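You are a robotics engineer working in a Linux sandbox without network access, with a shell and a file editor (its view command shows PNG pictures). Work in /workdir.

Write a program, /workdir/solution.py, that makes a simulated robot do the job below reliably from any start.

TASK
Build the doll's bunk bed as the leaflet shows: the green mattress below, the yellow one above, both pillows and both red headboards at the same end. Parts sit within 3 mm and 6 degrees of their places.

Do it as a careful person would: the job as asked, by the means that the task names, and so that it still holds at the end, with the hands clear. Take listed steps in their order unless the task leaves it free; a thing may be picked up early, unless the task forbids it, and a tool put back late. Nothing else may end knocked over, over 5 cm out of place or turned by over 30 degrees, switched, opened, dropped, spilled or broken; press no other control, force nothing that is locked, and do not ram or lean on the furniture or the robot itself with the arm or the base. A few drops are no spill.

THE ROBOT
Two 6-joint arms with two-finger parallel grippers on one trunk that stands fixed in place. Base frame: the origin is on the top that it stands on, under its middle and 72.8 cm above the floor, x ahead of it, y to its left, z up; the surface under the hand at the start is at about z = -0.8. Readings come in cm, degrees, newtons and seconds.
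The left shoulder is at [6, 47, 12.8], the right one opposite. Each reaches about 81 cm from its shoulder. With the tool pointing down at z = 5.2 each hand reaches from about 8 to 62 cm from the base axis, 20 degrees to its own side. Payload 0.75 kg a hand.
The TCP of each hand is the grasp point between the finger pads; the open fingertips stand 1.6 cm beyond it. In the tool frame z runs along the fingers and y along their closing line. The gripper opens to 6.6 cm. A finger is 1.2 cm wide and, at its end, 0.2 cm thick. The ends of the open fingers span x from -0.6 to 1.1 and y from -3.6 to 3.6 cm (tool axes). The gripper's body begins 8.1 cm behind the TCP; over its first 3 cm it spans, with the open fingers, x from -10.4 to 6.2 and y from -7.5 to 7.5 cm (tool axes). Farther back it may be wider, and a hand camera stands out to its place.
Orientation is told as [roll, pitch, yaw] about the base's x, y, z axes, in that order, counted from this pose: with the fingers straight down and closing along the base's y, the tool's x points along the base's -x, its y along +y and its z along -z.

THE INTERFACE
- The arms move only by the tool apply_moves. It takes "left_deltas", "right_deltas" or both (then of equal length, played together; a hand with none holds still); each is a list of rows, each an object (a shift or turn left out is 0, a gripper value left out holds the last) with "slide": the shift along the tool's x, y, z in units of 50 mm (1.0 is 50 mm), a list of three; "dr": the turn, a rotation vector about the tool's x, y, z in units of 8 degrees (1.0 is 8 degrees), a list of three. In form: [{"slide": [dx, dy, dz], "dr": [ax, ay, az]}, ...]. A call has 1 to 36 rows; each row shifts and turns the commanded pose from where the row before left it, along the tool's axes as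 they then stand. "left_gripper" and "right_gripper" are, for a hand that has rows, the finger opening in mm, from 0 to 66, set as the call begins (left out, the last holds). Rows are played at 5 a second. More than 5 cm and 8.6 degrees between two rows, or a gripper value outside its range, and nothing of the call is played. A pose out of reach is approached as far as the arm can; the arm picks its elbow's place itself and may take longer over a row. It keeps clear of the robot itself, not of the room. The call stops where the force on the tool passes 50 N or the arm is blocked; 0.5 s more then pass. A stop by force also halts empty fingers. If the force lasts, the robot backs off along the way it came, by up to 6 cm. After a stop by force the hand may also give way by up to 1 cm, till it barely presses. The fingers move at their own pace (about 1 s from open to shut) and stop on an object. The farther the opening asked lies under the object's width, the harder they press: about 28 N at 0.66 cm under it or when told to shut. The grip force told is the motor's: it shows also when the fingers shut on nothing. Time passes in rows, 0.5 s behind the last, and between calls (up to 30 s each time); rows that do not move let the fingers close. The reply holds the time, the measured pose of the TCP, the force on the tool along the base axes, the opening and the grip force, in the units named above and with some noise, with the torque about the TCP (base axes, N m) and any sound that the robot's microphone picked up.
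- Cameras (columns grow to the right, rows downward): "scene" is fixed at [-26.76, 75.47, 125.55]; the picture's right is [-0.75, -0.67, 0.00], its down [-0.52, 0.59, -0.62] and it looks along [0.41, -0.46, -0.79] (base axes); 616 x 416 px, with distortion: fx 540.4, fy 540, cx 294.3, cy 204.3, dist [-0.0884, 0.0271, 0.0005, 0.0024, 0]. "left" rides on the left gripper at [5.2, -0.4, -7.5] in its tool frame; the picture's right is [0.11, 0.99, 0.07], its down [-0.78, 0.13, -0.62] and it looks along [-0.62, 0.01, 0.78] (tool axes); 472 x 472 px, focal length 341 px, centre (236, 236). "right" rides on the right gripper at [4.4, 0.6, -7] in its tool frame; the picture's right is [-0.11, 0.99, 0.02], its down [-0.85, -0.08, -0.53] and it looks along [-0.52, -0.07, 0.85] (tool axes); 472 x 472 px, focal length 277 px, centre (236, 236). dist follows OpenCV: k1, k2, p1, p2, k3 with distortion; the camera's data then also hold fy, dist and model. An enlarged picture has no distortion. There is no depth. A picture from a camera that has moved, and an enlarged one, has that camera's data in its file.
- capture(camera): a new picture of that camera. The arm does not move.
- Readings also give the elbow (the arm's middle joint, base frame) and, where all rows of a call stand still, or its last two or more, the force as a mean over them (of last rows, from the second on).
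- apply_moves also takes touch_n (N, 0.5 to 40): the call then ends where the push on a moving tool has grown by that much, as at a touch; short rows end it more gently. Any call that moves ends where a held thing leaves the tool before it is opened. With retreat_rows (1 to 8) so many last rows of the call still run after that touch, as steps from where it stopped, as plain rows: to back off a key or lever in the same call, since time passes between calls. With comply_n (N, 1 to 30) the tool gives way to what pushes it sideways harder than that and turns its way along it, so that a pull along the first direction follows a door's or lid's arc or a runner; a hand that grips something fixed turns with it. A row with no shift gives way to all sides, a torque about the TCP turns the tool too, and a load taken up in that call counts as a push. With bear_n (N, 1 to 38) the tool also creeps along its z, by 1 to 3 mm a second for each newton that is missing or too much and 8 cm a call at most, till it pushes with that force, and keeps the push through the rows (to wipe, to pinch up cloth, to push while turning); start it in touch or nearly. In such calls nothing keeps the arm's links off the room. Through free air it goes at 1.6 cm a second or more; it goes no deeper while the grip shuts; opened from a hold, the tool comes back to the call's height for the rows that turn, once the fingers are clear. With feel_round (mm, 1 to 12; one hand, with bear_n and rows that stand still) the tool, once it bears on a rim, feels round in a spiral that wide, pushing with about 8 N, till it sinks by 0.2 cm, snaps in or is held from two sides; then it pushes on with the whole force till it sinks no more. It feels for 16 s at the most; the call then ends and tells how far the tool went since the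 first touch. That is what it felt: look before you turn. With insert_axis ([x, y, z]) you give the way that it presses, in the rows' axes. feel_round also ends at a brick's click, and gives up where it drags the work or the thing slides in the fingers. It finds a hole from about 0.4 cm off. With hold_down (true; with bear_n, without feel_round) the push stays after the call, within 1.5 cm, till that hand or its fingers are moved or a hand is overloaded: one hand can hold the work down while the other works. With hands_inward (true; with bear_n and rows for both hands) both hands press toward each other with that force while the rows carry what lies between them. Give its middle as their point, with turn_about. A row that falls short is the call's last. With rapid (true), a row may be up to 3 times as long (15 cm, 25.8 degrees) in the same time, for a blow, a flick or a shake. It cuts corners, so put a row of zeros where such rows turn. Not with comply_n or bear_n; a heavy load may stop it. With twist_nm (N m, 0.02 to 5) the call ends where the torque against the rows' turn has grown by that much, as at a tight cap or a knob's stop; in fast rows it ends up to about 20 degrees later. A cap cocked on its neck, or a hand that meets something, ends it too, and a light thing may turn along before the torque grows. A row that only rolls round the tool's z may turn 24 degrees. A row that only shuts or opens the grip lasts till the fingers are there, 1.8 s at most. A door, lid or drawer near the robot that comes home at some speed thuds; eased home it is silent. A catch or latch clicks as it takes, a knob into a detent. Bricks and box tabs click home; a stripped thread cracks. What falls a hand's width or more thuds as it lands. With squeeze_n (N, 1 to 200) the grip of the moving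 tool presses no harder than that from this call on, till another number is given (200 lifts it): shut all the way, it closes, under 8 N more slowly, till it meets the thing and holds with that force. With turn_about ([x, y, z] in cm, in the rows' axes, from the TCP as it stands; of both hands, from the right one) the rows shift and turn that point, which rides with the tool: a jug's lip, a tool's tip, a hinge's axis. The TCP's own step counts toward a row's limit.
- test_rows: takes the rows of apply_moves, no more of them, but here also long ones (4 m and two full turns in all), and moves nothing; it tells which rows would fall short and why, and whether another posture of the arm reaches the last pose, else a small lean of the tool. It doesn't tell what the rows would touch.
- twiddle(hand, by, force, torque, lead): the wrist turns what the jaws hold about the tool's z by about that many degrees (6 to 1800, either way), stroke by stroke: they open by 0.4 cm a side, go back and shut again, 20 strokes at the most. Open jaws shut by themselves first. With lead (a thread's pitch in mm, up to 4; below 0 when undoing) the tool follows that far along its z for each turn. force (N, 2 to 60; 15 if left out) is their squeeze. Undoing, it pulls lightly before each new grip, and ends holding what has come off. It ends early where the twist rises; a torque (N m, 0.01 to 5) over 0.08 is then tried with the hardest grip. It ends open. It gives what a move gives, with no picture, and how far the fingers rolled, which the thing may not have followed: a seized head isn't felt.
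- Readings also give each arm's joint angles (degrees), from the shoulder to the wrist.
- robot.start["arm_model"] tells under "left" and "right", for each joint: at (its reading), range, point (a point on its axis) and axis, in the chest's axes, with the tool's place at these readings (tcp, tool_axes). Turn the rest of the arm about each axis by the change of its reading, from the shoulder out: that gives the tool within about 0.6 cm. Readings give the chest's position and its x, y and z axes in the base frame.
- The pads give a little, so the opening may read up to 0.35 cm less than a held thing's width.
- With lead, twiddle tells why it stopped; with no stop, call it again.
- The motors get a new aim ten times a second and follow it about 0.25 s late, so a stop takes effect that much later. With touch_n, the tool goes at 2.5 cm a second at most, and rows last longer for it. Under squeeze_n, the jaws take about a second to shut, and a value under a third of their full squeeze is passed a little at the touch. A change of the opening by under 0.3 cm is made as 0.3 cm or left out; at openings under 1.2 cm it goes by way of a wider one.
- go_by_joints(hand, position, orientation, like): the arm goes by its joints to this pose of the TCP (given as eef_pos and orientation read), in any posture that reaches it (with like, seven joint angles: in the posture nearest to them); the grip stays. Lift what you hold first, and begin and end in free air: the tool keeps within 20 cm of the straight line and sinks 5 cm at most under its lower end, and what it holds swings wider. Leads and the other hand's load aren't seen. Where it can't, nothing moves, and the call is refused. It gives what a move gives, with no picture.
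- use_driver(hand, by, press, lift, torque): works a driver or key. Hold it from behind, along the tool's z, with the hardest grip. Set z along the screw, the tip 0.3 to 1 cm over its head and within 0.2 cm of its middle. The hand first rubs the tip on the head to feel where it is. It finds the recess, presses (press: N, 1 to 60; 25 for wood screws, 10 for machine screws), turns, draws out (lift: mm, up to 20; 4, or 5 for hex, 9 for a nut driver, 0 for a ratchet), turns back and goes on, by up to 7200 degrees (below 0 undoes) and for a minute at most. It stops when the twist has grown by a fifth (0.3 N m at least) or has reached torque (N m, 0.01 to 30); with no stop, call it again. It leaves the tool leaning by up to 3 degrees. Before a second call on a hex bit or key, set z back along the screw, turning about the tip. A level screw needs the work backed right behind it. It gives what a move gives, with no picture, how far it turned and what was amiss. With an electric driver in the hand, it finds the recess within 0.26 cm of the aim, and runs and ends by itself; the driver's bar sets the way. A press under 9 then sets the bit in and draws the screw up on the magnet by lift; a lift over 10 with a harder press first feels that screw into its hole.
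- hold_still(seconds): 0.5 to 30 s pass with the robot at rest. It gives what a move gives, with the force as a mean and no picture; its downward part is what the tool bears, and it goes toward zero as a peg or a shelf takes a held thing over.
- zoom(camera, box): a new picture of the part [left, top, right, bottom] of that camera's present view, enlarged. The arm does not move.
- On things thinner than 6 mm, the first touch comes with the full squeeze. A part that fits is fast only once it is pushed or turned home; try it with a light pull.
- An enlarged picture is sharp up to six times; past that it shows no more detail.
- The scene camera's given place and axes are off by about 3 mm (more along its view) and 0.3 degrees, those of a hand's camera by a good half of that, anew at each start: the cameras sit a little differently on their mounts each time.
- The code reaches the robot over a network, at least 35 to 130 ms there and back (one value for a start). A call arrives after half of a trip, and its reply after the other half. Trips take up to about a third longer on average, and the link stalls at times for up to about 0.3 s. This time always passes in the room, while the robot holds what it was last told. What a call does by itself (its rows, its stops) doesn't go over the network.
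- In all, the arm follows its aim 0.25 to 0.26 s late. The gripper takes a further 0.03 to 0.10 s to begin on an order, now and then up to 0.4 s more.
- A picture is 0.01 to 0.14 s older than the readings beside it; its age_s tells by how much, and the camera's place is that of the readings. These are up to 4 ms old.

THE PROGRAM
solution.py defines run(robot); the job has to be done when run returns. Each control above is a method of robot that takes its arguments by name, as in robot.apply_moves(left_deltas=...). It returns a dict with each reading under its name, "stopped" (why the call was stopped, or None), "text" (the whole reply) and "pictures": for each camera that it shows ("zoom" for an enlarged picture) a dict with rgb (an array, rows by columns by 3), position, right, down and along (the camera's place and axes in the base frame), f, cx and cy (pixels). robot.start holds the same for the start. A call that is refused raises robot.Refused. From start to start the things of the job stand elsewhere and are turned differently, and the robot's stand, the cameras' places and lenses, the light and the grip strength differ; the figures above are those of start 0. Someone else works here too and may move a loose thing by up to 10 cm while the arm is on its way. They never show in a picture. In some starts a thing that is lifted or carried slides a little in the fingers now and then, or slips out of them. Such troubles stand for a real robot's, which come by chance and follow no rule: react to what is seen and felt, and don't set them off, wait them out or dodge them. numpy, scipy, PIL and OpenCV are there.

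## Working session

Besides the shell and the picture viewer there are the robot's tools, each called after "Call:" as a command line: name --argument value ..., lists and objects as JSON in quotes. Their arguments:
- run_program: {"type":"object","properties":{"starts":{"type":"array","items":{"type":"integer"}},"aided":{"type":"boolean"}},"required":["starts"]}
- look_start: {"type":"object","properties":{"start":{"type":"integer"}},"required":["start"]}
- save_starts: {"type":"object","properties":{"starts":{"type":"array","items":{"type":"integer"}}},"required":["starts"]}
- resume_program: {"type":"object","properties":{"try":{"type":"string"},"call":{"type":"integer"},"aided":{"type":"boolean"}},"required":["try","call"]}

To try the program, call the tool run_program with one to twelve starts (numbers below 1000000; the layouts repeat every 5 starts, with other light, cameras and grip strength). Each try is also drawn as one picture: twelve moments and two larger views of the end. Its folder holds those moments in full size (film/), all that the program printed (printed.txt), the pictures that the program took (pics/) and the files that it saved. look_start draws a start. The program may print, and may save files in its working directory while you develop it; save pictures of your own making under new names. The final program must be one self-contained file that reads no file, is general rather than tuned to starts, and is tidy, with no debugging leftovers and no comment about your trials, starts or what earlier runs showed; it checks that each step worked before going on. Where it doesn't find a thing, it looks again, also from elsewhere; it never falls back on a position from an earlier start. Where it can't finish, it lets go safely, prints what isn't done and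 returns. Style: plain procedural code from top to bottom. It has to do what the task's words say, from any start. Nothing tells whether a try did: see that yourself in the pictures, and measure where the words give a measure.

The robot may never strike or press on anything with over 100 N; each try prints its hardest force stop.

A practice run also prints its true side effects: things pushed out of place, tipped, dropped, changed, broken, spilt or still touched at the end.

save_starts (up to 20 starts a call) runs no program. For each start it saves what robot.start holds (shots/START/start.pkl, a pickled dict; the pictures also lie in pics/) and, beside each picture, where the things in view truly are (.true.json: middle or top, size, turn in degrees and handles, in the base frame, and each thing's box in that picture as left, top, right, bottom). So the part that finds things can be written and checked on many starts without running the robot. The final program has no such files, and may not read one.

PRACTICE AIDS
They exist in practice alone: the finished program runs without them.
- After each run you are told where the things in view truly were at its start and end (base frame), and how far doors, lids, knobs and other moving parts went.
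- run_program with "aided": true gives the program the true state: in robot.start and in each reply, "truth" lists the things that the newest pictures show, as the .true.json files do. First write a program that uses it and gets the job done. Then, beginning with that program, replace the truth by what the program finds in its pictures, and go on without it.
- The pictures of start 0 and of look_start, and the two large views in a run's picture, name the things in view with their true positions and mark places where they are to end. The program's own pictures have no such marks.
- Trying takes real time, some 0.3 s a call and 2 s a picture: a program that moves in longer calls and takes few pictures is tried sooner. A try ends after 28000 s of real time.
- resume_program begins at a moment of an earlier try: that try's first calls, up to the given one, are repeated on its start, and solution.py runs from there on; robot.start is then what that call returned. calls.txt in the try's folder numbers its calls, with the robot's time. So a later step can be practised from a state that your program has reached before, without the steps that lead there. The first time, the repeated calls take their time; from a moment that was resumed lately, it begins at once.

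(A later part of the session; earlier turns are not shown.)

```bash
cd /workdir && cat src/b_shapes.py src/c_vision.py
```

```text
# ---------------------------------------------------------------- the parts
# A part's x points to the head end, its y to the bed's front (the rail with the small holes).
# Boxes are (x0, x1, y0, y1, z0, z1, rounding), rods (x, y, radius, z0, z1), holes (x, y, z, radius).

CORNERS = [(x, y) for x in (-8.2, 8.2) for y in (-3.7, 3.7)]
POST_HEIGHT = 7.2
RING = np.array([(np.cos(a), np.sin(a), 0) for a in np.arange(16) * np.pi / 8])
RING_WAY = np.cross((0, 0, 1), RING)

# gates: heights over its seat at which it meets a narrow place. keys: the points that must pass there,
# play: their room along x and y, probe: how far it is pushed into a gate before it counts as stuck.
# grips (point, tool yaw), width, bite: how it is held. same: turns that leave it the same.
# stands, lies: (turn about x, turn about y, height over the board) as laid out, and after a fall.
# holder: how deep it stands in one.
ONE_WAY, TWO_WAYS = [np.eye(4)], [np.eye(4), turn(0, 0, 180)]
MATTRESS = {'gates': [0.8], 'keys': [(7.3, 0, 0), (-7.3, 0, 0)], 'play': (0.2, 0.15), 'probe': 0,
            'grips': [((0.2, 0, 1.45), 180), ((0.2, 0, 1.45), 0)], 'width': 5.7, 'bite': 0.4, 'same': ONE_WAY,
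            'stands': [(0, 0, 0)], 'lies': [(0, 0, 0)], 'holder': 0}
KINDS = {
    'lower frame': {'same': ONE_WAY, 'stands': [(0, 0, 3.2)], 'lies': [], 'holder': 0},
    'green mattress': MATTRESS,
    'yellow mattress': MATTRESS,
    'upper frame': {'gates': [1.2], 'keys': [(x, y, -2) for x, y in CORNERS], 'play': (0.14, 0.14), 'probe': 0.7,
                    'grips': [((0, y, -0.65), yaw) for y in (3.7, -3.7) for yaw in (180, 0)], 'width': 1.4,
                    'bite': 0.65, 'same': ONE_WAY, 'stands': [(0, 0, 2)], 'lies': [(0, 0, 2)], 'holder': 0},
    'ladder': {'gates': [1.1], 'keys': [(1.3, -1.08, -1.1), (-1.3, -1.08, -1.1)], 'play': (0.07, 0.07), 'probe': 0.5,
               'grips': [((0, 0, 1.5), -90), ((0, 0, 1.5), 90)], 'width': 3.7, 'bite': 0.7, 'same': ONE_WAY,
               'stands': [(2.5, 0, 12.45), (-2.5, 0, 12.45)], 'lies': [(-90, 0, 0.3), (84, 0, 1.5)], 'holder': 2.3},
    'guard rail': {'gates': [1.1], 'keys': [(3, 0, -1.1), (-3, 0, -1.1)], 'play': (0.07, 0.07), 'probe': 0.5,
                   'grips': [((0, 0, 2.15), 0)], 'width': 1.0, 'bite': 0.65, 'same': TWO_WAYS,
                   'stands': [(0, 0, 1.6)], 'lies': [(90, 0, 0.5), (-90, 0, 0.5)], 'holder': 1.6},
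    'post': {'gates': [1.2], 'keys': [(0, 0, -4.7)], 'play': (0.12, 0.12), 'probe': 0,
             'grips': [((0, 0, 2.3), 0)], 'width': 1.4, 'bite': 1.2,
             'same': [turn(0, 0, yaw) @ turn(flip, 0, 0) for flip in (0, 180) for yaw in range(0, 360, 20)],
             'stands': [(0, 0, 5.2)], 'lies': [(0, 90, 0.7)], 'holder': 1.5},
    'slat': {'gates': [1.6, 0.48], 'keys': [(x, y, -0.4) for x in (-0.9, 0.9) for y in (-2.95, 2.95)],
             'play': (0.08, 0.07), 'probe': 0.5, 'grips': [((0, 0, 0.05), 90)], 'width': 1.8, 'bite': 0.3,
             'same': TWO_WAYS, 'stands': [(0, 0, 1.1), (0, 0, 0.4)], 'lies': [(0, 0, 0.4)], 'holder': 0}}

# The leaflet's steps: the part, the frame that takes it, and its place in that frame.
STEPS = ([('green mattress', 'lower frame', (0, 0, -0.8))]
         + [('post', 'lower frame', (x, y, POST_HEIGHT / 2)) for x, y in CORNERS]
         + [('upper frame', 'lower frame', (0, 0, POST_HEIGHT + 2))]
         + [('slat', 'upper frame', (x, 0, -1.2)) for x in (5, 0, -5)]
         + [('yellow mattress', 'upper frame', (0, 0, -0.8)), ('guard rail', 'upper frame', (2.6, 3.7, 0)),
            ('ladder', 'upper frame', (-4.5, 4.78, 0))])


def box_distances(boxes, points):
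    """Distance of each point from each box, negative inside."""
    out = np.maximum(boxes[:, 0:6:2] - points[:, None], points[:, None] - boxes[:, 1:6:2])
    return norm(np.maximum(out, 0), axis=2) + np.minimum(out.max(2), 0)


def spaced(low, high, step):
    count = max(int((high - low) / step), 1)
    return low + (np.arange(count) + 0.5) * (high - low) / count


def make_shape(size, boxes=(), rods=(), holes=(), blanks=(), step=0.25, slack=0.035):
    """Samples edges and coloured spots. Blanks only hide things: they stand for curved pieces."""
    solid = np.array([box for _, box in boxes] + list(blanks), float).reshape(-1, 7) * size
    edges, spots = [], []
    for i, (colour, _) in enumerate(boxes):
        rounding = solid[i, 6]
        low, high = solid[i, 0:6:2] + rounding, solid[i, 1:6:2] - rounding
        rest = np.delete(solid, i, 0)
        for k, sign_a, sign_b in product(range(3), (-1, 1), (-1, 1)):
            way, a, b = np.roll(np.eye(3), -k, 0) * [[1], [sign_a], [sign_b]]
            for along in spaced(low[k] + 0.05, high[k] - 0.05, step):
                core = np.where(way > 0, along, np.where(a + b > 0, high, low))
                if (box_distances(rest, core[None] + (a + b) * rounding) > 0.03).all():
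                    edges.append(np.r_[core, way, a, b, rounding])
        for k, end in product(range(3), (0, 1)):
            grid = [[solid[i, 2 * k + end]] if j == k else spaced(low[j], high[j], 3 * step) for j in range(3)]
            spots += [(colour, spot) for spot in product(*grid)]
    for colour, rod in rods:
        x, y, radius, z0, z1 = np.array(rod) * size
        spots += [(colour, spot) for z in spaced(z0, z1, 0.7) for spot in (x, y, z) + RING[::2] * radius]
    points = np.array([spot for _, spot in spots])
    return {'boxes': solid, 'rods': np.array([rod for _, rod in rods]).reshape(-1, 5) * size,
            'holes': np.array(holes).reshape(-1, 4) * size, 'edges': np.array(edges).reshape(-1, 13),
            'spots': points, 'colours': np.array([colour for colour, _ in spots]),
            'middle': (points.min(0) + points.max(0)) / 2, 'slack': slack,
            'bounds': np.vstack([solid] + [size * np.array([x - r, x + r, y - r, y + r, z0, z1, 0])
                                           for _, (x, y, r, z0, z1) in rods])}


def make_shapes(size):
    def painted(colour, pieces):
        return [(colour, piece) for piece in pieces]

    frame = painted('wood', [(-8.9, 8.9, 3, 4.4, -2, 0, 0.03), (-8.9, 8.9, -4.4, -3, -2, 0, 0.03),
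                             (7.5, 8.9, -3, 3, -2, 0, 0.03), (-8.9, -7.5, -3, 3, -2, 0, 0.03)])
    frame += painted('red', [(7.8, 8.6, -2.7, 2.7, 0, 1.4, 0.03)])
    arch = [(7.8, 8.6, -2.7, 2.7, 1.4, 2.8, 0)]
    sockets = [(x, y, 0, 0.37) for x, y in CORNERS]
    base = painted('wood', [(x - 0.9, x + 0.9, -3, 3, -1.6, -0.8, 0.03) for x in (-5, 0, 5)])
    ledges = painted('wood', [(-7.5, 7.5, y, y + 0.6, -2, -1.63, 0.03) for y in (-3, 2.4)])
    ledges += painted('wood', [(x0, x1, y, y + 0.6, -1.63, -1.15, 0.03) for y in (-3, 2.4)
                               for x0, x1 in ((-7.5, -6), (-4, -1), (1, 4), (6, 7.5))])
    stiles = [(x - 0.45, x + 0.45, -0.31, 0.31, -12.15, 2.2, 0.1) for x in (-1.4, 1.4)]
    hooks = [(x - 0.45, x + 0.45, -1.54, -0.28, 0, 1.2, 0.08) for x in (-1.3, 1.3)]
    rungs = [(-1.3, 1.3, -0.26, 0.26, z - 0.27, z + 0.27, 0.1) for z in 2.19 * np.arange(5) - 10.17]
    shapes = {
        'lower frame': make_shape(size, frame + base, holes=sockets, blanks=arch),
        'upper frame': make_shape(size, frame + ledges, blanks=arch,
                                  holes=sockets + [(x, 3.7, 0, 0.26) for x in (5.6, -0.4, -3.2, -5.8)]),
        'post': make_shape(size, rods=painted('wood', [(0, 0, 0.7, -3.6, 3.6), (0, 0, 0.34, 3.6, 4.7),
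                                                       (0, 0, 0.34, -4.7, -3.6)])),
        'slat': make_shape(size, painted('wood', [(-0.9, 0.9, -2.95, 2.95, -0.4, 0.4, 0.06)]), step=0.15),
        'guard rail': make_shape(size, painted('white', [(-4, 4, -0.5, 0.5, 1.5, 2.8, 0.15),
                                                         (2.5, 3.5, -0.5, 0.5, 0, 1.6, 0.05),
                                                         (-3.5, -2.5, -0.5, 0.5, 0, 1.6, 0.05)]),
                                 painted('wood', [(x, 0, 0.2, -1.1, 0) for x in (-3, 3)]), step=0.15),
        'ladder': make_shape(size, painted('white', stiles + hooks + rungs),
                             painted('wood', [(x, -1.08, 0.21, -1.1, 0) for x in (-1.3, 1.3)]), step=0.2)}
    for colour in ('green', 'yellow'):
        shapes[colour + ' mattress'] = make_shape(size, [(colour, (-7.3, 7.3, -2.85, 2.85, 0, 1.95, 0.3)),
                                                         ('white', (3.7, 6.7, -2.2, 2.2, 1.6, 2.7, 0.25))], slack=0.1)
    return shapes


# ---------------------------------------------------------------- seeing


def camera_pose(shot):
    u, _, vt = np.linalg.svd(np.column_stack([shot['right'], shot['down'], shot['along']]))
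    return pose(u @ vt, shot['position'])


def make_picture(shot, camera, covers=()):
    """A picture with its camera's true pose; covers are the (shape, pose) pairs that may hide things."""
    rgb = cv2.GaussianBlur(shot['rgb'].astype(np.float32), (0, 0), 0.9)
    grey = rgb.mean(2)
    tone = np.dstack([grey, 0.8 * (rgb[..., 0] - rgb[..., 2]), 1.6 * (rgb[..., 1] - grey)])
    return {'rgb': rgb, 'tone': tone, 'camera': camera, 'f': shot['f'], 'covers': list(covers),
            'centre': np.array([shot['cx'], shot['cy']]) - 0.5, 'size': np.array(grey.shape[::-1])}


def project(picture, points):
    seen = (points - picture['camera'][:3, 3]) @ picture['camera'][:3, :3]
    return seen[..., :2] / np.maximum(seen[..., 2:], 1e-3) * picture['f'] + picture['centre']


def pixels_per_cm(picture, points):
    return picture['f'] / np.median(norm(points - picture['camera'][:3, 3], axis=1))


def in_frame(picture, pixels):
    return ((pixels > 3) & (pixels < picture['size'] - 4)).all(-1)


def colour_match(colour, rgb):
    """From 0 to 1: how well these pixels can be of that colour."""
    red, green, blue = np.moveaxis(np.log(rgb + 6), -1, 0)
    redness, warmth, greenness = red - green, red - blue, green - (red + blue) / 2
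    margins = {'wood': (warmth - 0.38, redness + 0.05, 0.8 - redness, green - blue - 0.15),
               'yellow': (warmth - 0.38, redness + 0.1, 0.35 - redness, greenness - 0.12),
               'green': (greenness - 0.08, 0.02 - redness, green - blue),
               'red': (redness - 0.45, -greenness - 0.1),
               'white': (0.45 - warmth, warmth + 0.24, 0.12 - greenness, green - 3.9)}[colour]
    return np.clip(0.5 + np.min(margins, 0) / 0.08, 0, 1)


def hidden_by(shape, eye, points):
    """Which points the shape hides from the eye, all in the shape's frame."""
    ways = eye - points + 1e-9
    boxes, slack = shape['boxes'], 0.6 * shape['boxes'][:, 6:] + 0.01
    a = (boxes[:, 0:6:2] + slack - points[:, None]) / ways[:, None]
    b = (boxes[:, 1:6:2] - slack - points[:, None]) / ways[:, None]
    enter, leave = np.minimum(a, b).max(2), np.maximum(a, b).min(2)
    hidden = ((leave > enter) & (leave > 0) & (enter < 1)).any(1)
    for x, y, radius, z0, z1 in shape['rods']:
        off, flat = points[:, :2] - (x, y), (ways[:, :2] ** 2).sum(1)
        nearest = -(off * ways[:, :2]).sum(1) / flat
        half = np.sqrt(np.maximum(nearest ** 2 - ((off ** 2).sum(1) - (radius - 0.02) ** 2) / flat, 0))
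        a, b = (z0 + 0.01 - points[:, 2]) / ways[:, 2], (z1 - 0.01 - points[:, 2]) / ways[:, 2]
        enter, leave = np.maximum(nearest - half, np.minimum(a, b)), np.minimum(nearest + half, np.maximum(a, b))
        hidden |= (leave > enter) & (leave > 0) & (enter < 1)
    return hidden


def visible(picture, points, covers):
    shown = in_frame(picture, project(picture, points))
    for shape, T in covers + picture['covers']:
        back = inv(T)
        shown[shown] = ~hidden_by(shape, carry(back, picture['camera'][:3, 3]), carry(back, points[shown]))
    return shown


def outline(shape, eye):
    """The edges that face the eye, a row for each point: place, direction, and 1 if on the silhouette."""
    core, way, a, b = (shape['edges'][:, i:i + 3] for i in (0, 3, 6, 9))
    view, rounding = unit(eye - core), shape['edges'][:, 12:]
    facing = np.array([(a * view).sum(1), (b * view).sum(1)])
    crease = facing.min(0) > 0
    way = way * np.sign((np.cross(way, view) * (a + b)).sum(1))[:, None]
    out = unit(np.where(crease[:, None], a + b, np.cross(way, view)))
    keep = np.where(crease, (facing.min(0) > 0.12) & (rounding[:, 0] < 0.2), facing.max(0) > 0)
    rows = [np.c_[core + out * rounding, way, ~crease][keep]]
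    rings = [hole for hole in shape['holes'] if unit(eye - hole[:3])[2] > 0.25]
    for x, y, radius, z0, z1 in shape['rods']:
        towards = eye[:2] - (x, y)
        graze = np.degrees(np.arccos(min(1, radius / norm(towards))))
        for sign in (-1, 1):
            flank = (x, y) + radius * turn(0, 0, heading(towards) + sign * graze)[:2, 0]
            rows.append([(*flank, z, 0, 0, sign, 1) for z in spaced(z0 + 0.1, z1 - 0.1, 0.18)])
        if radius > 0.5:
            rings += [np.array([x, y, z, radius]) for z in (z0, z1)]
    return np.vstack(rows + [np.c_[ring[:3] + RING * ring[3], RING_WAY, np.zeros(len(RING))] for ring in rings])


def seen_edges(shape, T, picture, covers, every=1):
    """The edge points that the picture should show: places, pixels, outward normals, silhouette flags."""
    rows = outline(shape, carry(inv(T), picture['camera'][:3, 3]))[::every]
    rows = rows[visible(picture, carry(T, rows[:, :3]), [(shape, T)] + covers)]
    points = carry(T, rows[:, :3])
    pixels = project(picture, points)
    along = unit(project(picture, carry(T, rows[:, :3] + 0.01 * rows[:, 3:6])) - pixels)
    return points, pixels, along[:, ::-1] * (-1, 1), rows[:, 6] > 0


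def rarity(normals):
    """Weights that make the short sides of an outline count nearly as much as the long ones."""
    direction = np.round(heading(normals.T) / 22.5).astype(int) % 16
    count = np.bincount(direction, minlength=16)
    return 1 / np.sqrt(count + np.roll(count, 1) + np.roll(count, -1) + 4)[direction]


def nearby_edges(picture, pixels, normals, reach):
    """The three strongest edges along each normal: their offsets in pixels and their strengths."""
    line = pixels[:, None] + normals[:, None] * np.arange(-reach - 1, reach + 2)[:, None]
    profile = np.mean([cv2.remap(picture['tone'], (line + side * normals[:, None, ::-1] * (-1, 1)).astype(np.float32),
                                 None, cv2.INTER_LINEAR, borderMode=cv2.BORDER_REPLICATE)
                       for side in (-2.7, -0.9, 0.9, 2.7)], 0)
    slope = norm(profile[:, 2:] - profile[:, :-2], axis=2) / 2
    middle = slope[:, 1:-1]
    peaks = middle * ((middle >= slope[:, :-2]) & (middle > slope[:, 2:]) & (middle > 2))
    best, row = np.argsort(-peaks, 1)[:, :3], np.arange(len(pixels))[:, None]
    a, b, c = (slope[row, best + i] for i in range(3))
    offsets = best + 1 - reach + np.clip(0.5 * (a - c) / np.minimum(a - 2 * b + c, -1e-6), -0.5, 0.5)
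    return offsets, peaks[row, best]


def agreement(shape, T, pictures, covers):
    """From 0 to 1: how well the pictures show the shape's edges and colours at this pose."""
    hits, weights, matches = [0], [1.0], {}
    for picture in pictures:
        points, pixels, normals, rim = seen_edges(shape, T, picture, covers)
        if len(points) <= 5:
            continue
        slack = max(1.0, shape['slack'] * pixels_per_cm(picture, points))
        offsets, strengths = nearby_edges(picture, pixels, normals, int(2 * slack) + 2)
        clear = np.clip((strengths - 1.5) / np.where(rim, 4, 1.5)[:, None], 0, 1)
        clear *= np.minimum(2.5 * strengths / (strengths[:, :1] + 1e-9), 1)
        hits.extend((clear * (np.abs(offsets) < slack)).max(1))
        weights.extend(rarity(normals) * np.where(rim, 1, 0.4))
        spots = carry(T, shape['spots'])
        shown = visible(picture, spots, [(shape, T)] + covers)
        u, v = project(picture, spots[shown]).round().astype(int).T
        for colour in set(shape['colours'][shown]):
            rgb = picture['rgb'][v, u][shape['colours'][shown] == colour]
            matches.setdefault(colour, []).extend(colour_match(colour, rgb))
    shares = [np.sqrt(len(match)) for match in matches.values()]
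    tint = np.dot(shares, [np.mean(match) for match in matches.values()]) / (sum(shares) + 1e-9)
    return np.average(hits, weights=weights) * min(tint / 0.85, 1)


def fit(shape, guess, pictures, spread, reach=0.5, covers=(), about=None):
    """Fits a shape's edges to pictures, from up to `reach` off. `spread` tells how far the guess may be wrong
    along and round the axes of `about`. Gives the pose and its agreement with the pictures."""
    about = shift(*carry(guess, shape['middle'])) if about is None else about
    six, stiffness, covers, T = np.zeros(6), 1 / np.square(spread), list(covers), guess
    for reach in [r for r in (reach, 0.6 * reach, 0.35 * reach) if r > 0.1] + [0.1, 0.08]:
        sightings = []
        for picture in pictures:
            points, pixels, normals, rim = seen_edges(shape, T, picture, covers)
            if len(points) > 5:
                span = max(4, int(reach * pixels_per_cm(picture, points)))
                offsets, strengths = nearby_edges(picture, pixels, normals, span)
                weights = np.minimum(strengths / 8, 1) * np.sqrt(strengths / (strengths[:, :1] + 1e-9))
                sightings.append((picture, carry(inv(T), points), pixels, normals, span, offsets,
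                                  weights * np.where(rim, 1, 0.4)[:, None]))
        for width in (0.6, 0.45, 0.3, 0.2):
            hessian, pull = np.diag(stiffness), -stiffness * six
            for picture, own, pixels, normals, span, offsets, weights in sightings:
                points, sigma = carry(T, own), max(0.8, span * width)
                misses = offsets - ((project(picture, points) - pixels) * normals).sum(1)[:, None]
                likely = weights * np.exp(-0.5 * (misses / sigma) ** 2)
                seen = carry(inv(picture['camera']), points)
                slope = np.c_[normals, -(normals * seen[:, :2]).sum(1) / seen[:, 2]] * picture['f'] / seen[:, 2:]
                slope = slope @ picture['camera'][:3, :3].T @ about[:3, :3]
                J = np.c_[slope, np.radians(np.cross(carry(inv(about), points) - six[:3], slope))]
                weighted = J.T * (0.3 * likely.max(1) / sigma ** 2)
                hessian = hessian + weighted @ J
                pull = pull + weighted @ misses[np.arange(len(own)), likely.argmax(1)]
            six = six + np.linalg.solve(hessian, pull)
            T = about @ from_six(six) @ inv(about) @ guess
    return T, agreement(shape, T, pictures, covers)


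def search_maps(picture):
    """Maps of the nearness of edges, one for each of eight directions."""
    if 'maps' not in picture:
        dx, dy = (cv2.Sobel(picture['tone'], -1, i, 1 - i, scale=1 / 8) for i in (1, 0))
        maps = []
        for c, s, _ in RING[:8]:
            strength = np.clip((norm(c * dx + s * dy, axis=2) - 1.3 * norm(c * dy - s * dx, axis=2) - 2) / 6, 0, 1)
            maps.append(cv2.GaussianBlur(cv2.dilate(strength.astype(np.float32), np.ones((5, 5))), (0, 0), 1.3))
        picture['maps'] = {'edges': np.array(maps)}
        for colour in ('wood', 'yellow', 'green', 'red', 'white'):
            picture['maps'][colour] = cv2.blur(colour_match(colour, picture['rgb']), (3, 3))
    return picture['maps']


def sweep(shape, T, picture, shifts):
    """Roughly how well the shape at T matches the picture after each of these shifts."""
    maps = search_maps(picture)

    def look_up(points, aside=0):
        pixels = project(picture, points + shifts[:, None]) + aside
        pixels = np.clip(pixels, 0, picture['size'] - 1).round().astype(int)
        return pixels[..., 1], pixels[..., 0]

    points, _, normals, rim = seen_edges(shape, T, picture, [], 1 + len(shape['edges']) // 250)
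    points, normals = points[rim], normals[rim]
    every = 1 + len(shape['spots']) // 150
    spots, colours = carry(T, shape['spots'][::every]), shape['colours'][::every]
    shown = visible(picture, spots, [(shape, T)])
    if len(points) < 20 or shown.sum() < 8:
        return np.zeros(len(shifts))
    direction = np.round(heading(normals.T) / 22.5).astype(int) % 8
    aside, main = 0.25 * pixels_per_cm(picture, points) * normals, maps[shape['colours'][0]]
    contrast = main[look_up(points, -aside)] - main[look_up(points, aside)]
    edges = np.average(0.6 * maps['edges'][(direction, *look_up(points))] + 0.4 * contrast, 1, rarity(normals))
    patches = [maps[colour][look_up(spots[shown & (colours == colour)])] for colour in set(colours[shown])]
    return edges * np.average([patch.mean(1) for patch in patches], 0, [np.sqrt(patch.shape[1]) for patch in patches])


def apart(T, other, lever):
    """How far two poses are apart; a turn counts as its way at the end of this lever."""
    return norm((T - other)[:3, 3]) + lever * norm((T - other)[:3, :3], axis=0).max()


def best_apart(scored, count, gap, lever):
    """The best of these (score, pose) pairs, none of them closer than `gap` to a better one."""
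    chosen = []
    for score, T in sorted(scored, key=lambda pair: -pair[0]):
        if len(chosen) < count and all(apart(T, other, lever) > gap for _, other in chosen):
            chosen.append((score, T))
    return chosen


def candidates(shape, stances, picture, middle, radius, allowed=lambda T: True):
    """Likely poses of a shape within `radius` of a place; stances are its poses over the origin."""
    steps = spaced(-3, 3, 0.4)
    shifts = np.array([(x, y, 0) for x in steps for y in steps])
    tiles = 6 * np.arange(-np.ceil(radius / 6 - 0.5), np.ceil(radius / 6 - 0.5) + 1)
    main_colour, scored = search_maps(picture)[shape['colours'][0]], []
    for x, y in product(middle[0] + tiles, middle[1] + tiles):
        poses = [shift(x, y, 0) @ stance for stance in stances]
        areas = [cv2.contourArea(cv2.convexHull(np.float32(project(picture, carry(T, shape['spots']))))) for T in poses]
        for T, area in zip(poses, areas):
            pixels = project(picture, carry(T, shape['spots'][::len(shape['spots']) // 20]) + shifts[::4, None])
            u, v = np.moveaxis(np.clip(pixels, 0, picture['size'] - 1).astype(int), -1, 0)
            if (main_colour[v, u] * in_frame(picture, pixels)).mean(1).max() > 0.45:
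                # Seen edge-on, a shape also matches a mere piece of the real thing.
                scores = sweep(shape, T, picture, shifts) * (area / max(areas)) ** 0.25
                for _ in range(2):
                    best = scores.argmax()
                    scored.append((scores[best], shift(*shifts[best]) @ T))
                    scores = scores * (norm(shifts - shifts[best], axis=1) > 1.5)
    return best_apart([(score, T) for score, T in scored if score > 0.22 and allowed(T)], 20, 1.0, 0.8)


def best_fit(shape, guesses, pictures, *settings):
    return max((fit(shape, guess, pictures, *settings) for guess in guesses), key=lambda pair: pair[1])
```

```bash
cd /workdir && cat src/d_1_space.py src/d_2_calib.py src/d_3_find.py
```

```text
# ---------------------------------------------------------------- room to move in

DOWN = turn(0, 180, 0)
TALLEST, HOLDERS = 16.0, 1.8
PAD, TIP = 0.25, 1.6
FINGER_CUTS = (0, 0.6, 1.3, 2.1, 3, 4, 4.9, 9.7)


def finger_shape(opening):
    """The fingers and their rail as stacked boxes in the tool frame."""
    boxes = []
    for near, far in zip(FINGER_CUTS, FINGER_CUTS[1:]):
        back = 0.2 * near + 0.8 * far
        half, thick = min(0.6 + 0.34 * back, 2.9), min(0.2 + 0.39 * back, 2.9)
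        boxes += [(PAD - half, PAD + half, y, y + thick, TIP - far, TIP - near, 0)
                  for y in (opening / 2, -opening / 2 - thick)]
    return {'boxes': np.array(boxes + [(-2.5, 2.5, -7.5, 7.5, -10.6, -8.1, 0)]), 'rods': ()}


def hand_boxes(opening):
    """The fingers, the camera, the bracket opposite it and the wrist."""
    return np.vstack([finger_shape(opening)['boxes'], (2.5, 6.8, -2, 2, -9, -5.7, 0),
                      (-10.5, -2.5, -3, 3, -14.5, -9, 0), (-4, 4, -4, 4, -23, -10.6, 0)])


def box_corners(boxes):
    return np.array([corner for box in boxes for corner in product(box[0:2], box[2:4], box[4:6])])


def room_left(points, floor):
    """Distance of points from the floor, the robot's trunk and what stands behind the board."""
    x, y, z = points.T
    return min((z - floor).min(), (np.hypot(x, y) - 7).min(), (46 + 0.6 * z - x).min())


def free_aloft(arm, tool):
    points = carry(tool, box_corners(hand_boxes(6.6)))
    return joint_room(arm, tool) > 2 and room_left(points, TALLEST) > 2


def viewpoint(arm, target, distance, yaw, lean=0.0, side=0.0):
    """The tool pose that shows a target clear of the fingers, from `lean` off the vertical towards `side`."""
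    mount = camera_mount(arm)
    tips = carry(inv(mount), (0.6, 0, 1.6))
    sight = mount[:3, :3] @ unit(np.array([tips[0] / tips[2], 0.6 * tips[1] / tips[2] - 0.2 * arm['pixels'] / arm['f'], 1]))
    axis = np.cross(sight, (0, 0, 1))
    R = turn(0, 0, side) @ turn(0, lean, 0) @ turn(0, 0, yaw - side) @ DOWN
    R = (R @ turn(*unit(axis) * np.degrees(np.arcsin(norm(axis)))))[:3, :3]
    return pose(R, target - R @ (distance * sight + mount[:3, 3]))


def snap(job, arm, points=()):
    """A picture from a hand's camera, enlarged round those of these points that it can see."""
    side, width, points = arm['side'], arm['pixels'], np.reshape(points, (-1, 3))
    fingers = [(finger_shape(each['opening']), tool_pose(each)) for each in job['arms'].values()]
    view = {'camera': tool_pose(arm) @ camera_mount(arm), 'f': arm['f'], 'centre': width / 2, 'size': width,
            'covers': fingers}
    pixels = project(view, points[visible(view, points, [])])
    if len(pixels) < 2:
        shot = job['robot'].capture(camera=side)['pictures'][side]
    else:
        half = int(np.clip(0.53 * np.ptp(pixels, axis=0).max() + 12, width / 10, width / 2))
        u, v = np.clip((pixels.min(0) + pixels.max(0)) / 2, half, width - half).astype(int).tolist()
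        shot = job['robot'].zoom(camera=side, box=[u - half, v - half, u + half, v + half])['pictures']['zoom']
    arm['q'] = inverse(side, camera_pose(shot) @ inv(arm['mount']))
    return make_picture(shot, tool_pose(arm) @ camera_mount(arm), fingers)


def other_arm(job, arm):
    return job['arms']['left' if arm['side'] == 'right' else 'right']


def spots_of(job, thing):
    return carry(thing['pose'], job['shapes'][thing['kind']]['spots'])


def obstacles(job, but=None):
    return np.vstack([spots_of(job, thing) for thing in job['things'] if thing is not but])


def gap(points, boxes, T):
    """The least distance of these points from boxes at pose T, 3 cm at most."""
    points = carry(inv(T), points)
    near = ((points > boxes[:, 0:6:2].min(0) - 3) & (points < boxes[:, 1:6:2].max(0) + 3)).all(1)
    return box_distances(boxes, points[near]).min(initial=3)


def within_reach(arm, tool):
    """The pose drawn in towards the shoulder as far as the arm needs."""
    inward = unit((SHOULDER[arm['side']] - tool[:3, 3]) * (1, 1, 0))
    for distance in np.arange(0, 12, 0.5):
        if joint_room(arm, shift(*distance * inward) @ tool) > 1:
            return shift(*distance * inward) @ tool
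    return tool


def route(job, arm, goal, held):
    """The stops of the lowest way to a pose that is clear for the tool and the part that it holds."""
    side, start, other = arm['side'], tool_pose(arm), other_arm(job, arm)
    points = np.vstack([obstacles(job, held), carry(tool_pose(other), box_corners(hand_boxes(other['opening'])))])
    bodies = [(hand_boxes(arm['opening']), np.eye(4))]
    if held:
        bodies.append((job['shapes'][held['kind']]['bounds'], inv(held['grip'])))

    def clearance(tool):
        return min(min(gap(points, boxes, tool @ T),
                       room_left(carry(tool @ T, box_corners(boxes)), job['board'] + HOLDERS)) for boxes, T in bodies)

    def shortfall(stops):
        """By how much the way comes closer to anything than its ends make necessary."""
        worst = 0
        for a, b in zip(stops, stops[1:]):
            qa, qb = joints_for(arm, a), joints_for(arm, b)
            count = int(max(norm(b[:3, 3] - a[:3, 3]) / 1.5, np.abs(qb - qa).max() / 8)) + 1
            for share in np.arange(1, count + 1) / count:
                tool = true_tool(side, arm['errors'], inverse(side, between(side, qa, qb, share)))
                wanted = min([1.2] + [room - 0.15 + 0.2 * norm(tool[:2, 3] - end[:2, 3]) for end, room in ends])
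                worst = max(worst, wanted - clearance(tool), -0.3 * (joint_room(arm, tool) + 2))
                if worst > best[0]:
                    return worst
        return worst

    ends, best = [(end, clearance(end)) for end in (start, goal)], (np.inf, [goal])
    halfway = between(side, arm['q'], joints_for(arm, goal), 0.5)
    for extra, corner in product((0, 1.5, 3, 5, 7, 10, 13, 16), (None, (start, goal), (goal, start))):
        height = max(start[2, 3], goal[2, 3]) + extra
        stops = [within_reach(arm, raised(end, height - end[2, 3])) for end in (start, goal)]
        if corner:
            stops.insert(1, within_reach(arm, pose(halfway[:3, :3], (corner[0][0, 3], corner[1][1, 3], height))))
        short = shortfall([start] + stops + [goal])
        if short < best[0]:
            best = (short, [stop for stop in stops if min(norm((stop - end)[:3, 3]) for end, _ in ends) > 0.3] + [goal])
        if short <= 0:
            break
    return best[1]


def width_of(job, thing):
    return KINDS[thing['kind']]['width'] * job['size']


def holds(job, arm, thing):
    return arm['squeeze'] > 0.8 and -0.6 < arm['opening'] - width_of(job, thing) < 0.3


def travel(job, arm, goal, held=None):
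    """Takes the tool to a pose. A mere twitch of a soft part in the fingers doesn't end the trip."""
    for _ in range(4):
        if move(job, arm, *route(job, arm, goal, held), pace=2.5 if held else 4):
            return True
        if 'left the tool' not in job['stop'] or held and not holds(job, arm, held):
            break
    return False


def watch_pose(job, arm):
    """Where an arm waits on its own side while it watches the bed."""
    target = job['bed'][:3, 3] + (0, 0, 5)
    side = heading(SHOULDER[arm['side']] - target)
    return viewpoint(arm, target, 38, side + 180, 55, side)


def park(job, arm):
    sign = np.sign(SHOULDER[arm['side']][1])
    move(job, arm, shift(24, 36 * sign, 28) @ turn(0, 0, -40 * sign) @ DOWN, pace=4)


# ---------------------------------------------------------------- learning the arms' errors

LANDMARKS = np.array([(x, y, 0) for x, y in CORNERS] + [(0, 0, -0.8), (8.2, 0, 1.4)])


def solve_errors(job, sightings):
    """Both arms' errors, the parts' size and the lower frame's place, from all views of that frame."""
    def misses(x):
        marks = carry(shift(*x[:3]) @ turn(0, 0, x[3]), LANDMARKS * x[4])
        errors, rows = dict(zip(job['arms'], x[5:].reshape(2, -1) * ERROR_SPREAD)), []
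        for side, q, seen in sightings:
            camera = true_tool(side, errors[side], q) @ job['arms'][side]['mount'] @ from_six(errors[side][14:])
            expected = carry(inv(camera), marks)
            rows.append((expected / expected[:, 2:] - seen / seen[:, 2:])[:, :2].ravel() / 0.0006)
        return np.array(rows)

    def residuals(x, trust):
        return np.r_[(misses(x) * trust).ravel(), x[5:], x[2] - 3.3, (x[4] - 0.97) / 0.04]

    bed, trust = job['bed'], 1.0
    x = np.r_[bed[:3, 3], heading(bed[:, 0]), job['size'],
              np.ravel([arm['errors'] / ERROR_SPREAD for arm in job['arms'].values()])]
    for allowed in (100, 30, 8, 3, 2, 2):
        now = residuals(x, trust)
        slopes = np.array([residuals(x + step, trust) - now for step in 1e-5 * np.eye(len(x))]) / 1e-5
        change = np.linalg.lstsq(slopes.T, -now, rcond=None)[0]
        x = x + change
        spread = np.sqrt((misses(x) ** 2).mean(1))
        if spread.max() < 2 and np.abs(change).max() < 0.05:
            break
        trust = 1 / (1 + (spread[:, None] / allowed) ** 2)
    job['bed'], job['size'] = shift(*x[:3]) @ turn(0, 0, x[3]), x[4]
    for arm, errors in zip(job['arms'].values(), x[5:].reshape(2, -1) * ERROR_SPREAD):
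        arm['errors'] = errors
    return spread


def sight_lower_frame(job, arm, shape, picture, middle, radius, yaws):
    """The lower frame's pose in one picture, or None."""
    stances = [shift(0, 0, middle[2]) @ turn(0, 0, yaw) for yaw in yaws]
    fits = [fit(shape, T, [picture], (2, 2, 3, 6, 6, 6), 0.9) for _, T in candidates(shape, stances, picture, middle, radius)[:6]]
    T, score = max(fits, key=lambda pair: pair[1], default=(None, 0))
    if score > 0.4:
        T, score = fit(shape, T, [picture], (2, 2, 3, 6, 6, 6), 0.3)
    return T if score > 0.65 else None


def calibration_views(job, arm, count):
    """Tool poses that show the lower frame, in postures as unlike each other as can be."""
    views = [viewpoint(arm, job['bed'][:3, 3], *view) for view in
             product((27, 33), range(-180, 180, 30), (8, 20, 35), range(0, 360, 45))]
    views = [view for view in views if free_aloft(arm, view) and joint_room(arm, view) > 8
             and view[1, 3] * np.sign(SHOULDER[arm['side']][1]) > -6]
    joints = np.array([joints_for(arm, view) for view in views]).reshape(-1, 6)
    spots = joints / (15, 15, 25, 40, 30, 60)
    chosen = [int(norm(spots - spots.mean(0), axis=1).argmin())] if views else []
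    while 0 < len(chosen) < min(count, len(views)):
        chosen.append(int(norm(spots[:, None] - spots[chosen], axis=2).min(1).argmax()))
    return [joints[i] for i in sorted(chosen, key=lambda i: joints[i, 5])]


def calibrate(job, arms):
    """Shows the lower frame to each hand in many postures. False if it can't be seen well enough."""
    size, sightings = 0.97, []
    job['size'], job['bed'], shape = size, shift(25, 0, 3.3), make_shapes(size)['lower frame']
    for arm in arms:
        arm['errors'] = np.zeros(len(ERROR_SPREAD))
        park(job, arm)
    for arm in arms:
        sign = np.sign(SHOULDER[arm['side']][1])
        for middle in [job['bed'][:3, 3]] + [np.array([x, y, 3]) for y in (0, 10, -10) for x in (25, 19, 33)]:
            view = viewpoint(arm, middle, 34, -15 * sign, 15, 90 * sign)
            if free_aloft(arm, view) and move(job, arm, view, pace=4):
                bed = sight_lower_frame(job, arm, shape, snap(job, arm), middle, 9, range(0, 360, 6))
                if bed is not None and (not sightings or apart(bed, job['bed'], 10) < 14):
                    break
        else:
            return False
        if not sightings:
            job['bed'] = bed
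        postures = [joints_for(arm, watch_pose(job, arm))] + calibration_views(job, arm, 8)
        while True:
            if bed is not None:
                seen = carry(inv(tool_pose(arm) @ camera_mount(arm)) @ bed, LANDMARKS * size)
                sightings.append((arm['side'], arm['q'], seen))
                misses = solve_errors(job, sightings)
            if not postures:
                break
            move(job, arm, true_tool(arm['side'], arm['errors'], postures.pop()), pace=4)
            picture = snap(job, arm, carry(job['bed'], 1.25 * shape['spots']))
            bed = sight_lower_frame(job, arm, shape, picture, job['bed'][:3, 3], 3,
                                    heading(job['bed'][:, 0]) + np.arange(-6, 7, 3))
        good = sum(miss < 4 for miss, sighting in zip(misses, sightings) if sighting[0] == arm['side'])
        if good < 6 or np.abs(arm['errors'] / ERROR_SPREAD).max() > 5:
            return False
    job['shapes'], job['board'] = make_shapes(job['size']), job['bed'][2, 3] - 3.2 * job['size']
    job['things'] = [{'kind': 'lower frame', 'pose': job['bed'], 'seated': True}]
    return True


def start_job(robot):
    job = {'robot': robot, 'arms': {}, 'lost': []}
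    for side in SHOULDER:
        shot = robot.start['pictures'][side]
        job['arms'][side] = {'side': side, 'bias': np.zeros(3), 'f': shot['f'],
                             'pixels': len(shot['rgb']), 'mount': inv(read_pose(robot.start, side)) @ camera_pose(shot)}
    take_readings(job, robot.start)
    for arm in job['arms'].values():
        arm['aim'] = resting_aim(arm)
    return job


# ---------------------------------------------------------------- finding the parts

# Places to look at, from the bed; and ways of looking: (yaw, lean, side), mirrored for the right arm.
BOARD_PLACES = [(-4, -22), (10, -22), (-4, 22), (10, 22)]
MORE_PLACES = [(x, y * sign) for sign in (-1, 1) for x in (10, -5) for y in (33, 10)]
LOOKS = [(0, 12, 180), (-35, 22, 110), (-20, 20, 20), (0, 12, 90)]


def stances(job, kind, floors):
    """The poses over the origin in which a part may be met: as laid out, or fallen on one of these floors."""
    shape, poses = job['shapes'][kind], []
    ways = [*product([job['board']], KINDS[kind]['stands']), *product(floors, KINDS[kind]['lies'])]
    for floor, (about_x, about_y, height) in dict.fromkeys(ways):
        stance = shift(0, 0, floor + height * job['size']) @ turn(about_x, about_y, 0)
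        stance = shift(*-carry(stance, shape['middle'])[:2], 0) @ stance
        reach = norm(carry(stance, shape['spots'])[:, :2], axis=1).max()
        period = 360 if len(KINDS[kind]['same']) == 1 else 180
        poses += [turn(0, 0, yaw) @ stance for yaw in (spaced(0, period, 45 / reach) if reach > 1 else [0])]
    return poses


def covers_for(job, thing):
    """What may hide a thing: the other things near it, and its holder if it stands on the board."""
    covers = [(job['shapes'][other['kind']], other['pose']) for other in job['things']
              if other is not thing and norm((other['pose'] - thing['pose'])[:2, 3]) < 20]
    depth = KINDS[thing['kind']]['holder'] * job['size']
    if depth and abs(thing['pose'][2, 2]) > 0.9:
        covers.append(({'boxes': np.array([(-99, 99, -99, 99, -1, depth, 0)]), 'rods': ()}, shift(0, 0, job['board'])))
    return covers


def unexplained(job, thing, picture):
    """Whether most of a supposed thing is in view, and not just a piece of a known one."""
    spots, eye = spots_of(job, thing), picture['camera'][:3, 3]
    known = [(job['shapes'][other['kind']], other['pose']) for other in job['things']
             if job['shapes'][thing['kind']]['colours'][0] == job['shapes'][other['kind']]['colours'][0]]
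    return visible(picture, spots + 12 * unit(spots - eye), known).mean() > 0.65


def fit_loose(job, thing, guesses, picture, may_tilt):
    """Fits a loose thing as it should rest and, if that won't do, also tilted or propped up."""
    shape, covers = job['shapes'][thing['kind']], covers_for(job, thing)
    T, score = best_fit(shape, guesses, [picture], (0.8, 0.8, 0.15, 2, 2, 8), 0.5, covers)
    if may_tilt and score < 0.75:
        middle = carry(T, shape['middle'])
        nearer = unit(picture['camera'][:3, 3] - middle)
        tilted = [shift(*middle + rise * nearer) @ turn(*tilt) @ shift(*-middle) @ T
                  for rise in (0, 1) for tilt in [(0, 0, 0), *20 * RING[::2]]]
        propped, better = best_fit(shape, tilted, [picture], (1, 1, 1.5, 15, 15, 10), 0.7, covers)
        if better > score + 0.08 and carry(propped, shape['spots'])[:, 2].min() > job['board'] - 0.6:
            return propped, better
    return T, score


def spot(job, arm, kind, picture, middle, floors):
    """Adds the missing things of a kind that the picture shows near a place and a closer look confirms."""
    shape, rough = job['shapes'][kind], []
    for _, guess in candidates(shape, stances(job, kind, floors), picture, middle, 15,
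                               lambda T: unexplained(job, {'kind': kind, 'pose': T}, picture)):
        covers = covers_for(job, {'kind': kind, 'pose': guess})
        rough.append(fit(shape, guess, [picture], (1, 1, 0.1, 1, 1, 10), 0.6, covers)[::-1])
    for score, guess in best_apart(rough, missing(job, kind) + 3, 2.5, 0):
        thing = {'kind': kind, 'pose': guess, 'seated': False}
        if missing(job, kind) and score > 0.4 and unexplained(job, thing, picture):
            rivals = best_apart([pair for pair in rough if apart(pair[1], guess, 0) <= 2.5], 4, 0.6, 0.8)
            guesses = [shift(*step) @ T for _, T in rivals for step in [(0, 0, 0), *0.3 * RING[::4]]]
            close = snap(job, arm, np.vstack([carry(T, shape['spots']) for T in guesses]))
            thing['pose'], score = fit_loose(job, thing, guesses, close, bool(floors))
            if score > 0.7 and unexplained(job, thing, picture):
                job['things'].append(thing)


def missing(job, kind):
    return sum(step[0] == kind for step in STEPS) - sum(thing['kind'] == kind for thing in job['things'])


def forget(job, thing):
    job['things'] = [other for other in job['things'] if other is not thing]
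    job['lost'] = [tuple((thing['pose'] - job['bed'])[:2, 3])]


def stand_by(job, arm):
    goal = watch_pose(job, arm)
    return apart(tool_pose(arm), goal, 0) < 2 or travel(job, arm, goal)


def floors_near(job, middle):
    """The heights of what a part may have fallen on near a place."""
    tops = [thing['pose'][2, 3] + (1.9 if soft(thing) else 0) for thing in job['things']
            if (soft(thing) or 'frame' in thing['kind']) and norm(thing['pose'][:2, 3] - middle[:2]) < 12]
    return [job['board']] + tops


def survey(job, kinds, places, looks, fallen):
    """Looks at these places in these ways, till no part of these kinds is missing."""
    for first, (x, y) in product(looks, places):
        if not any(missing(job, kind) for kind in kinds):
            return
        middle = np.array([job['bed'][0, 3] + x, job['bed'][1, 3] + y, job['board'] + 2])
        arm, sign = (job['arms']['left'], 1) if y > 0 else (job['arms']['right'], -1)
        views = [viewpoint(arm, middle, distance, yaw * sign, lean, side * sign)
                 for yaw, lean, side in LOOKS[first:] + LOOKS for distance in (36, 32)]
        views = [view for view in views if free_aloft(arm, view)]
        if views and stand_by(job, other_arm(job, arm)) and travel(job, arm, views[0]):
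            open_wide(job, arm)
            picture = snap(job, arm)
            for kind in kinds:
                if missing(job, kind):
                    spot(job, arm, kind, picture, middle, floors_near(job, middle) if fallen else [])


def search(job, kind):
    """Looks for missing parts of a kind: first where one was lost, then ever more widely."""
    survey(job, [kind], job['lost'], (0, 1), True)
    survey(job, [kind], BOARD_PLACES + MORE_PLACES, (0,), True)
    survey(job, [kind], job['lost'] + BOARD_PLACES, (2, 1), True)
```

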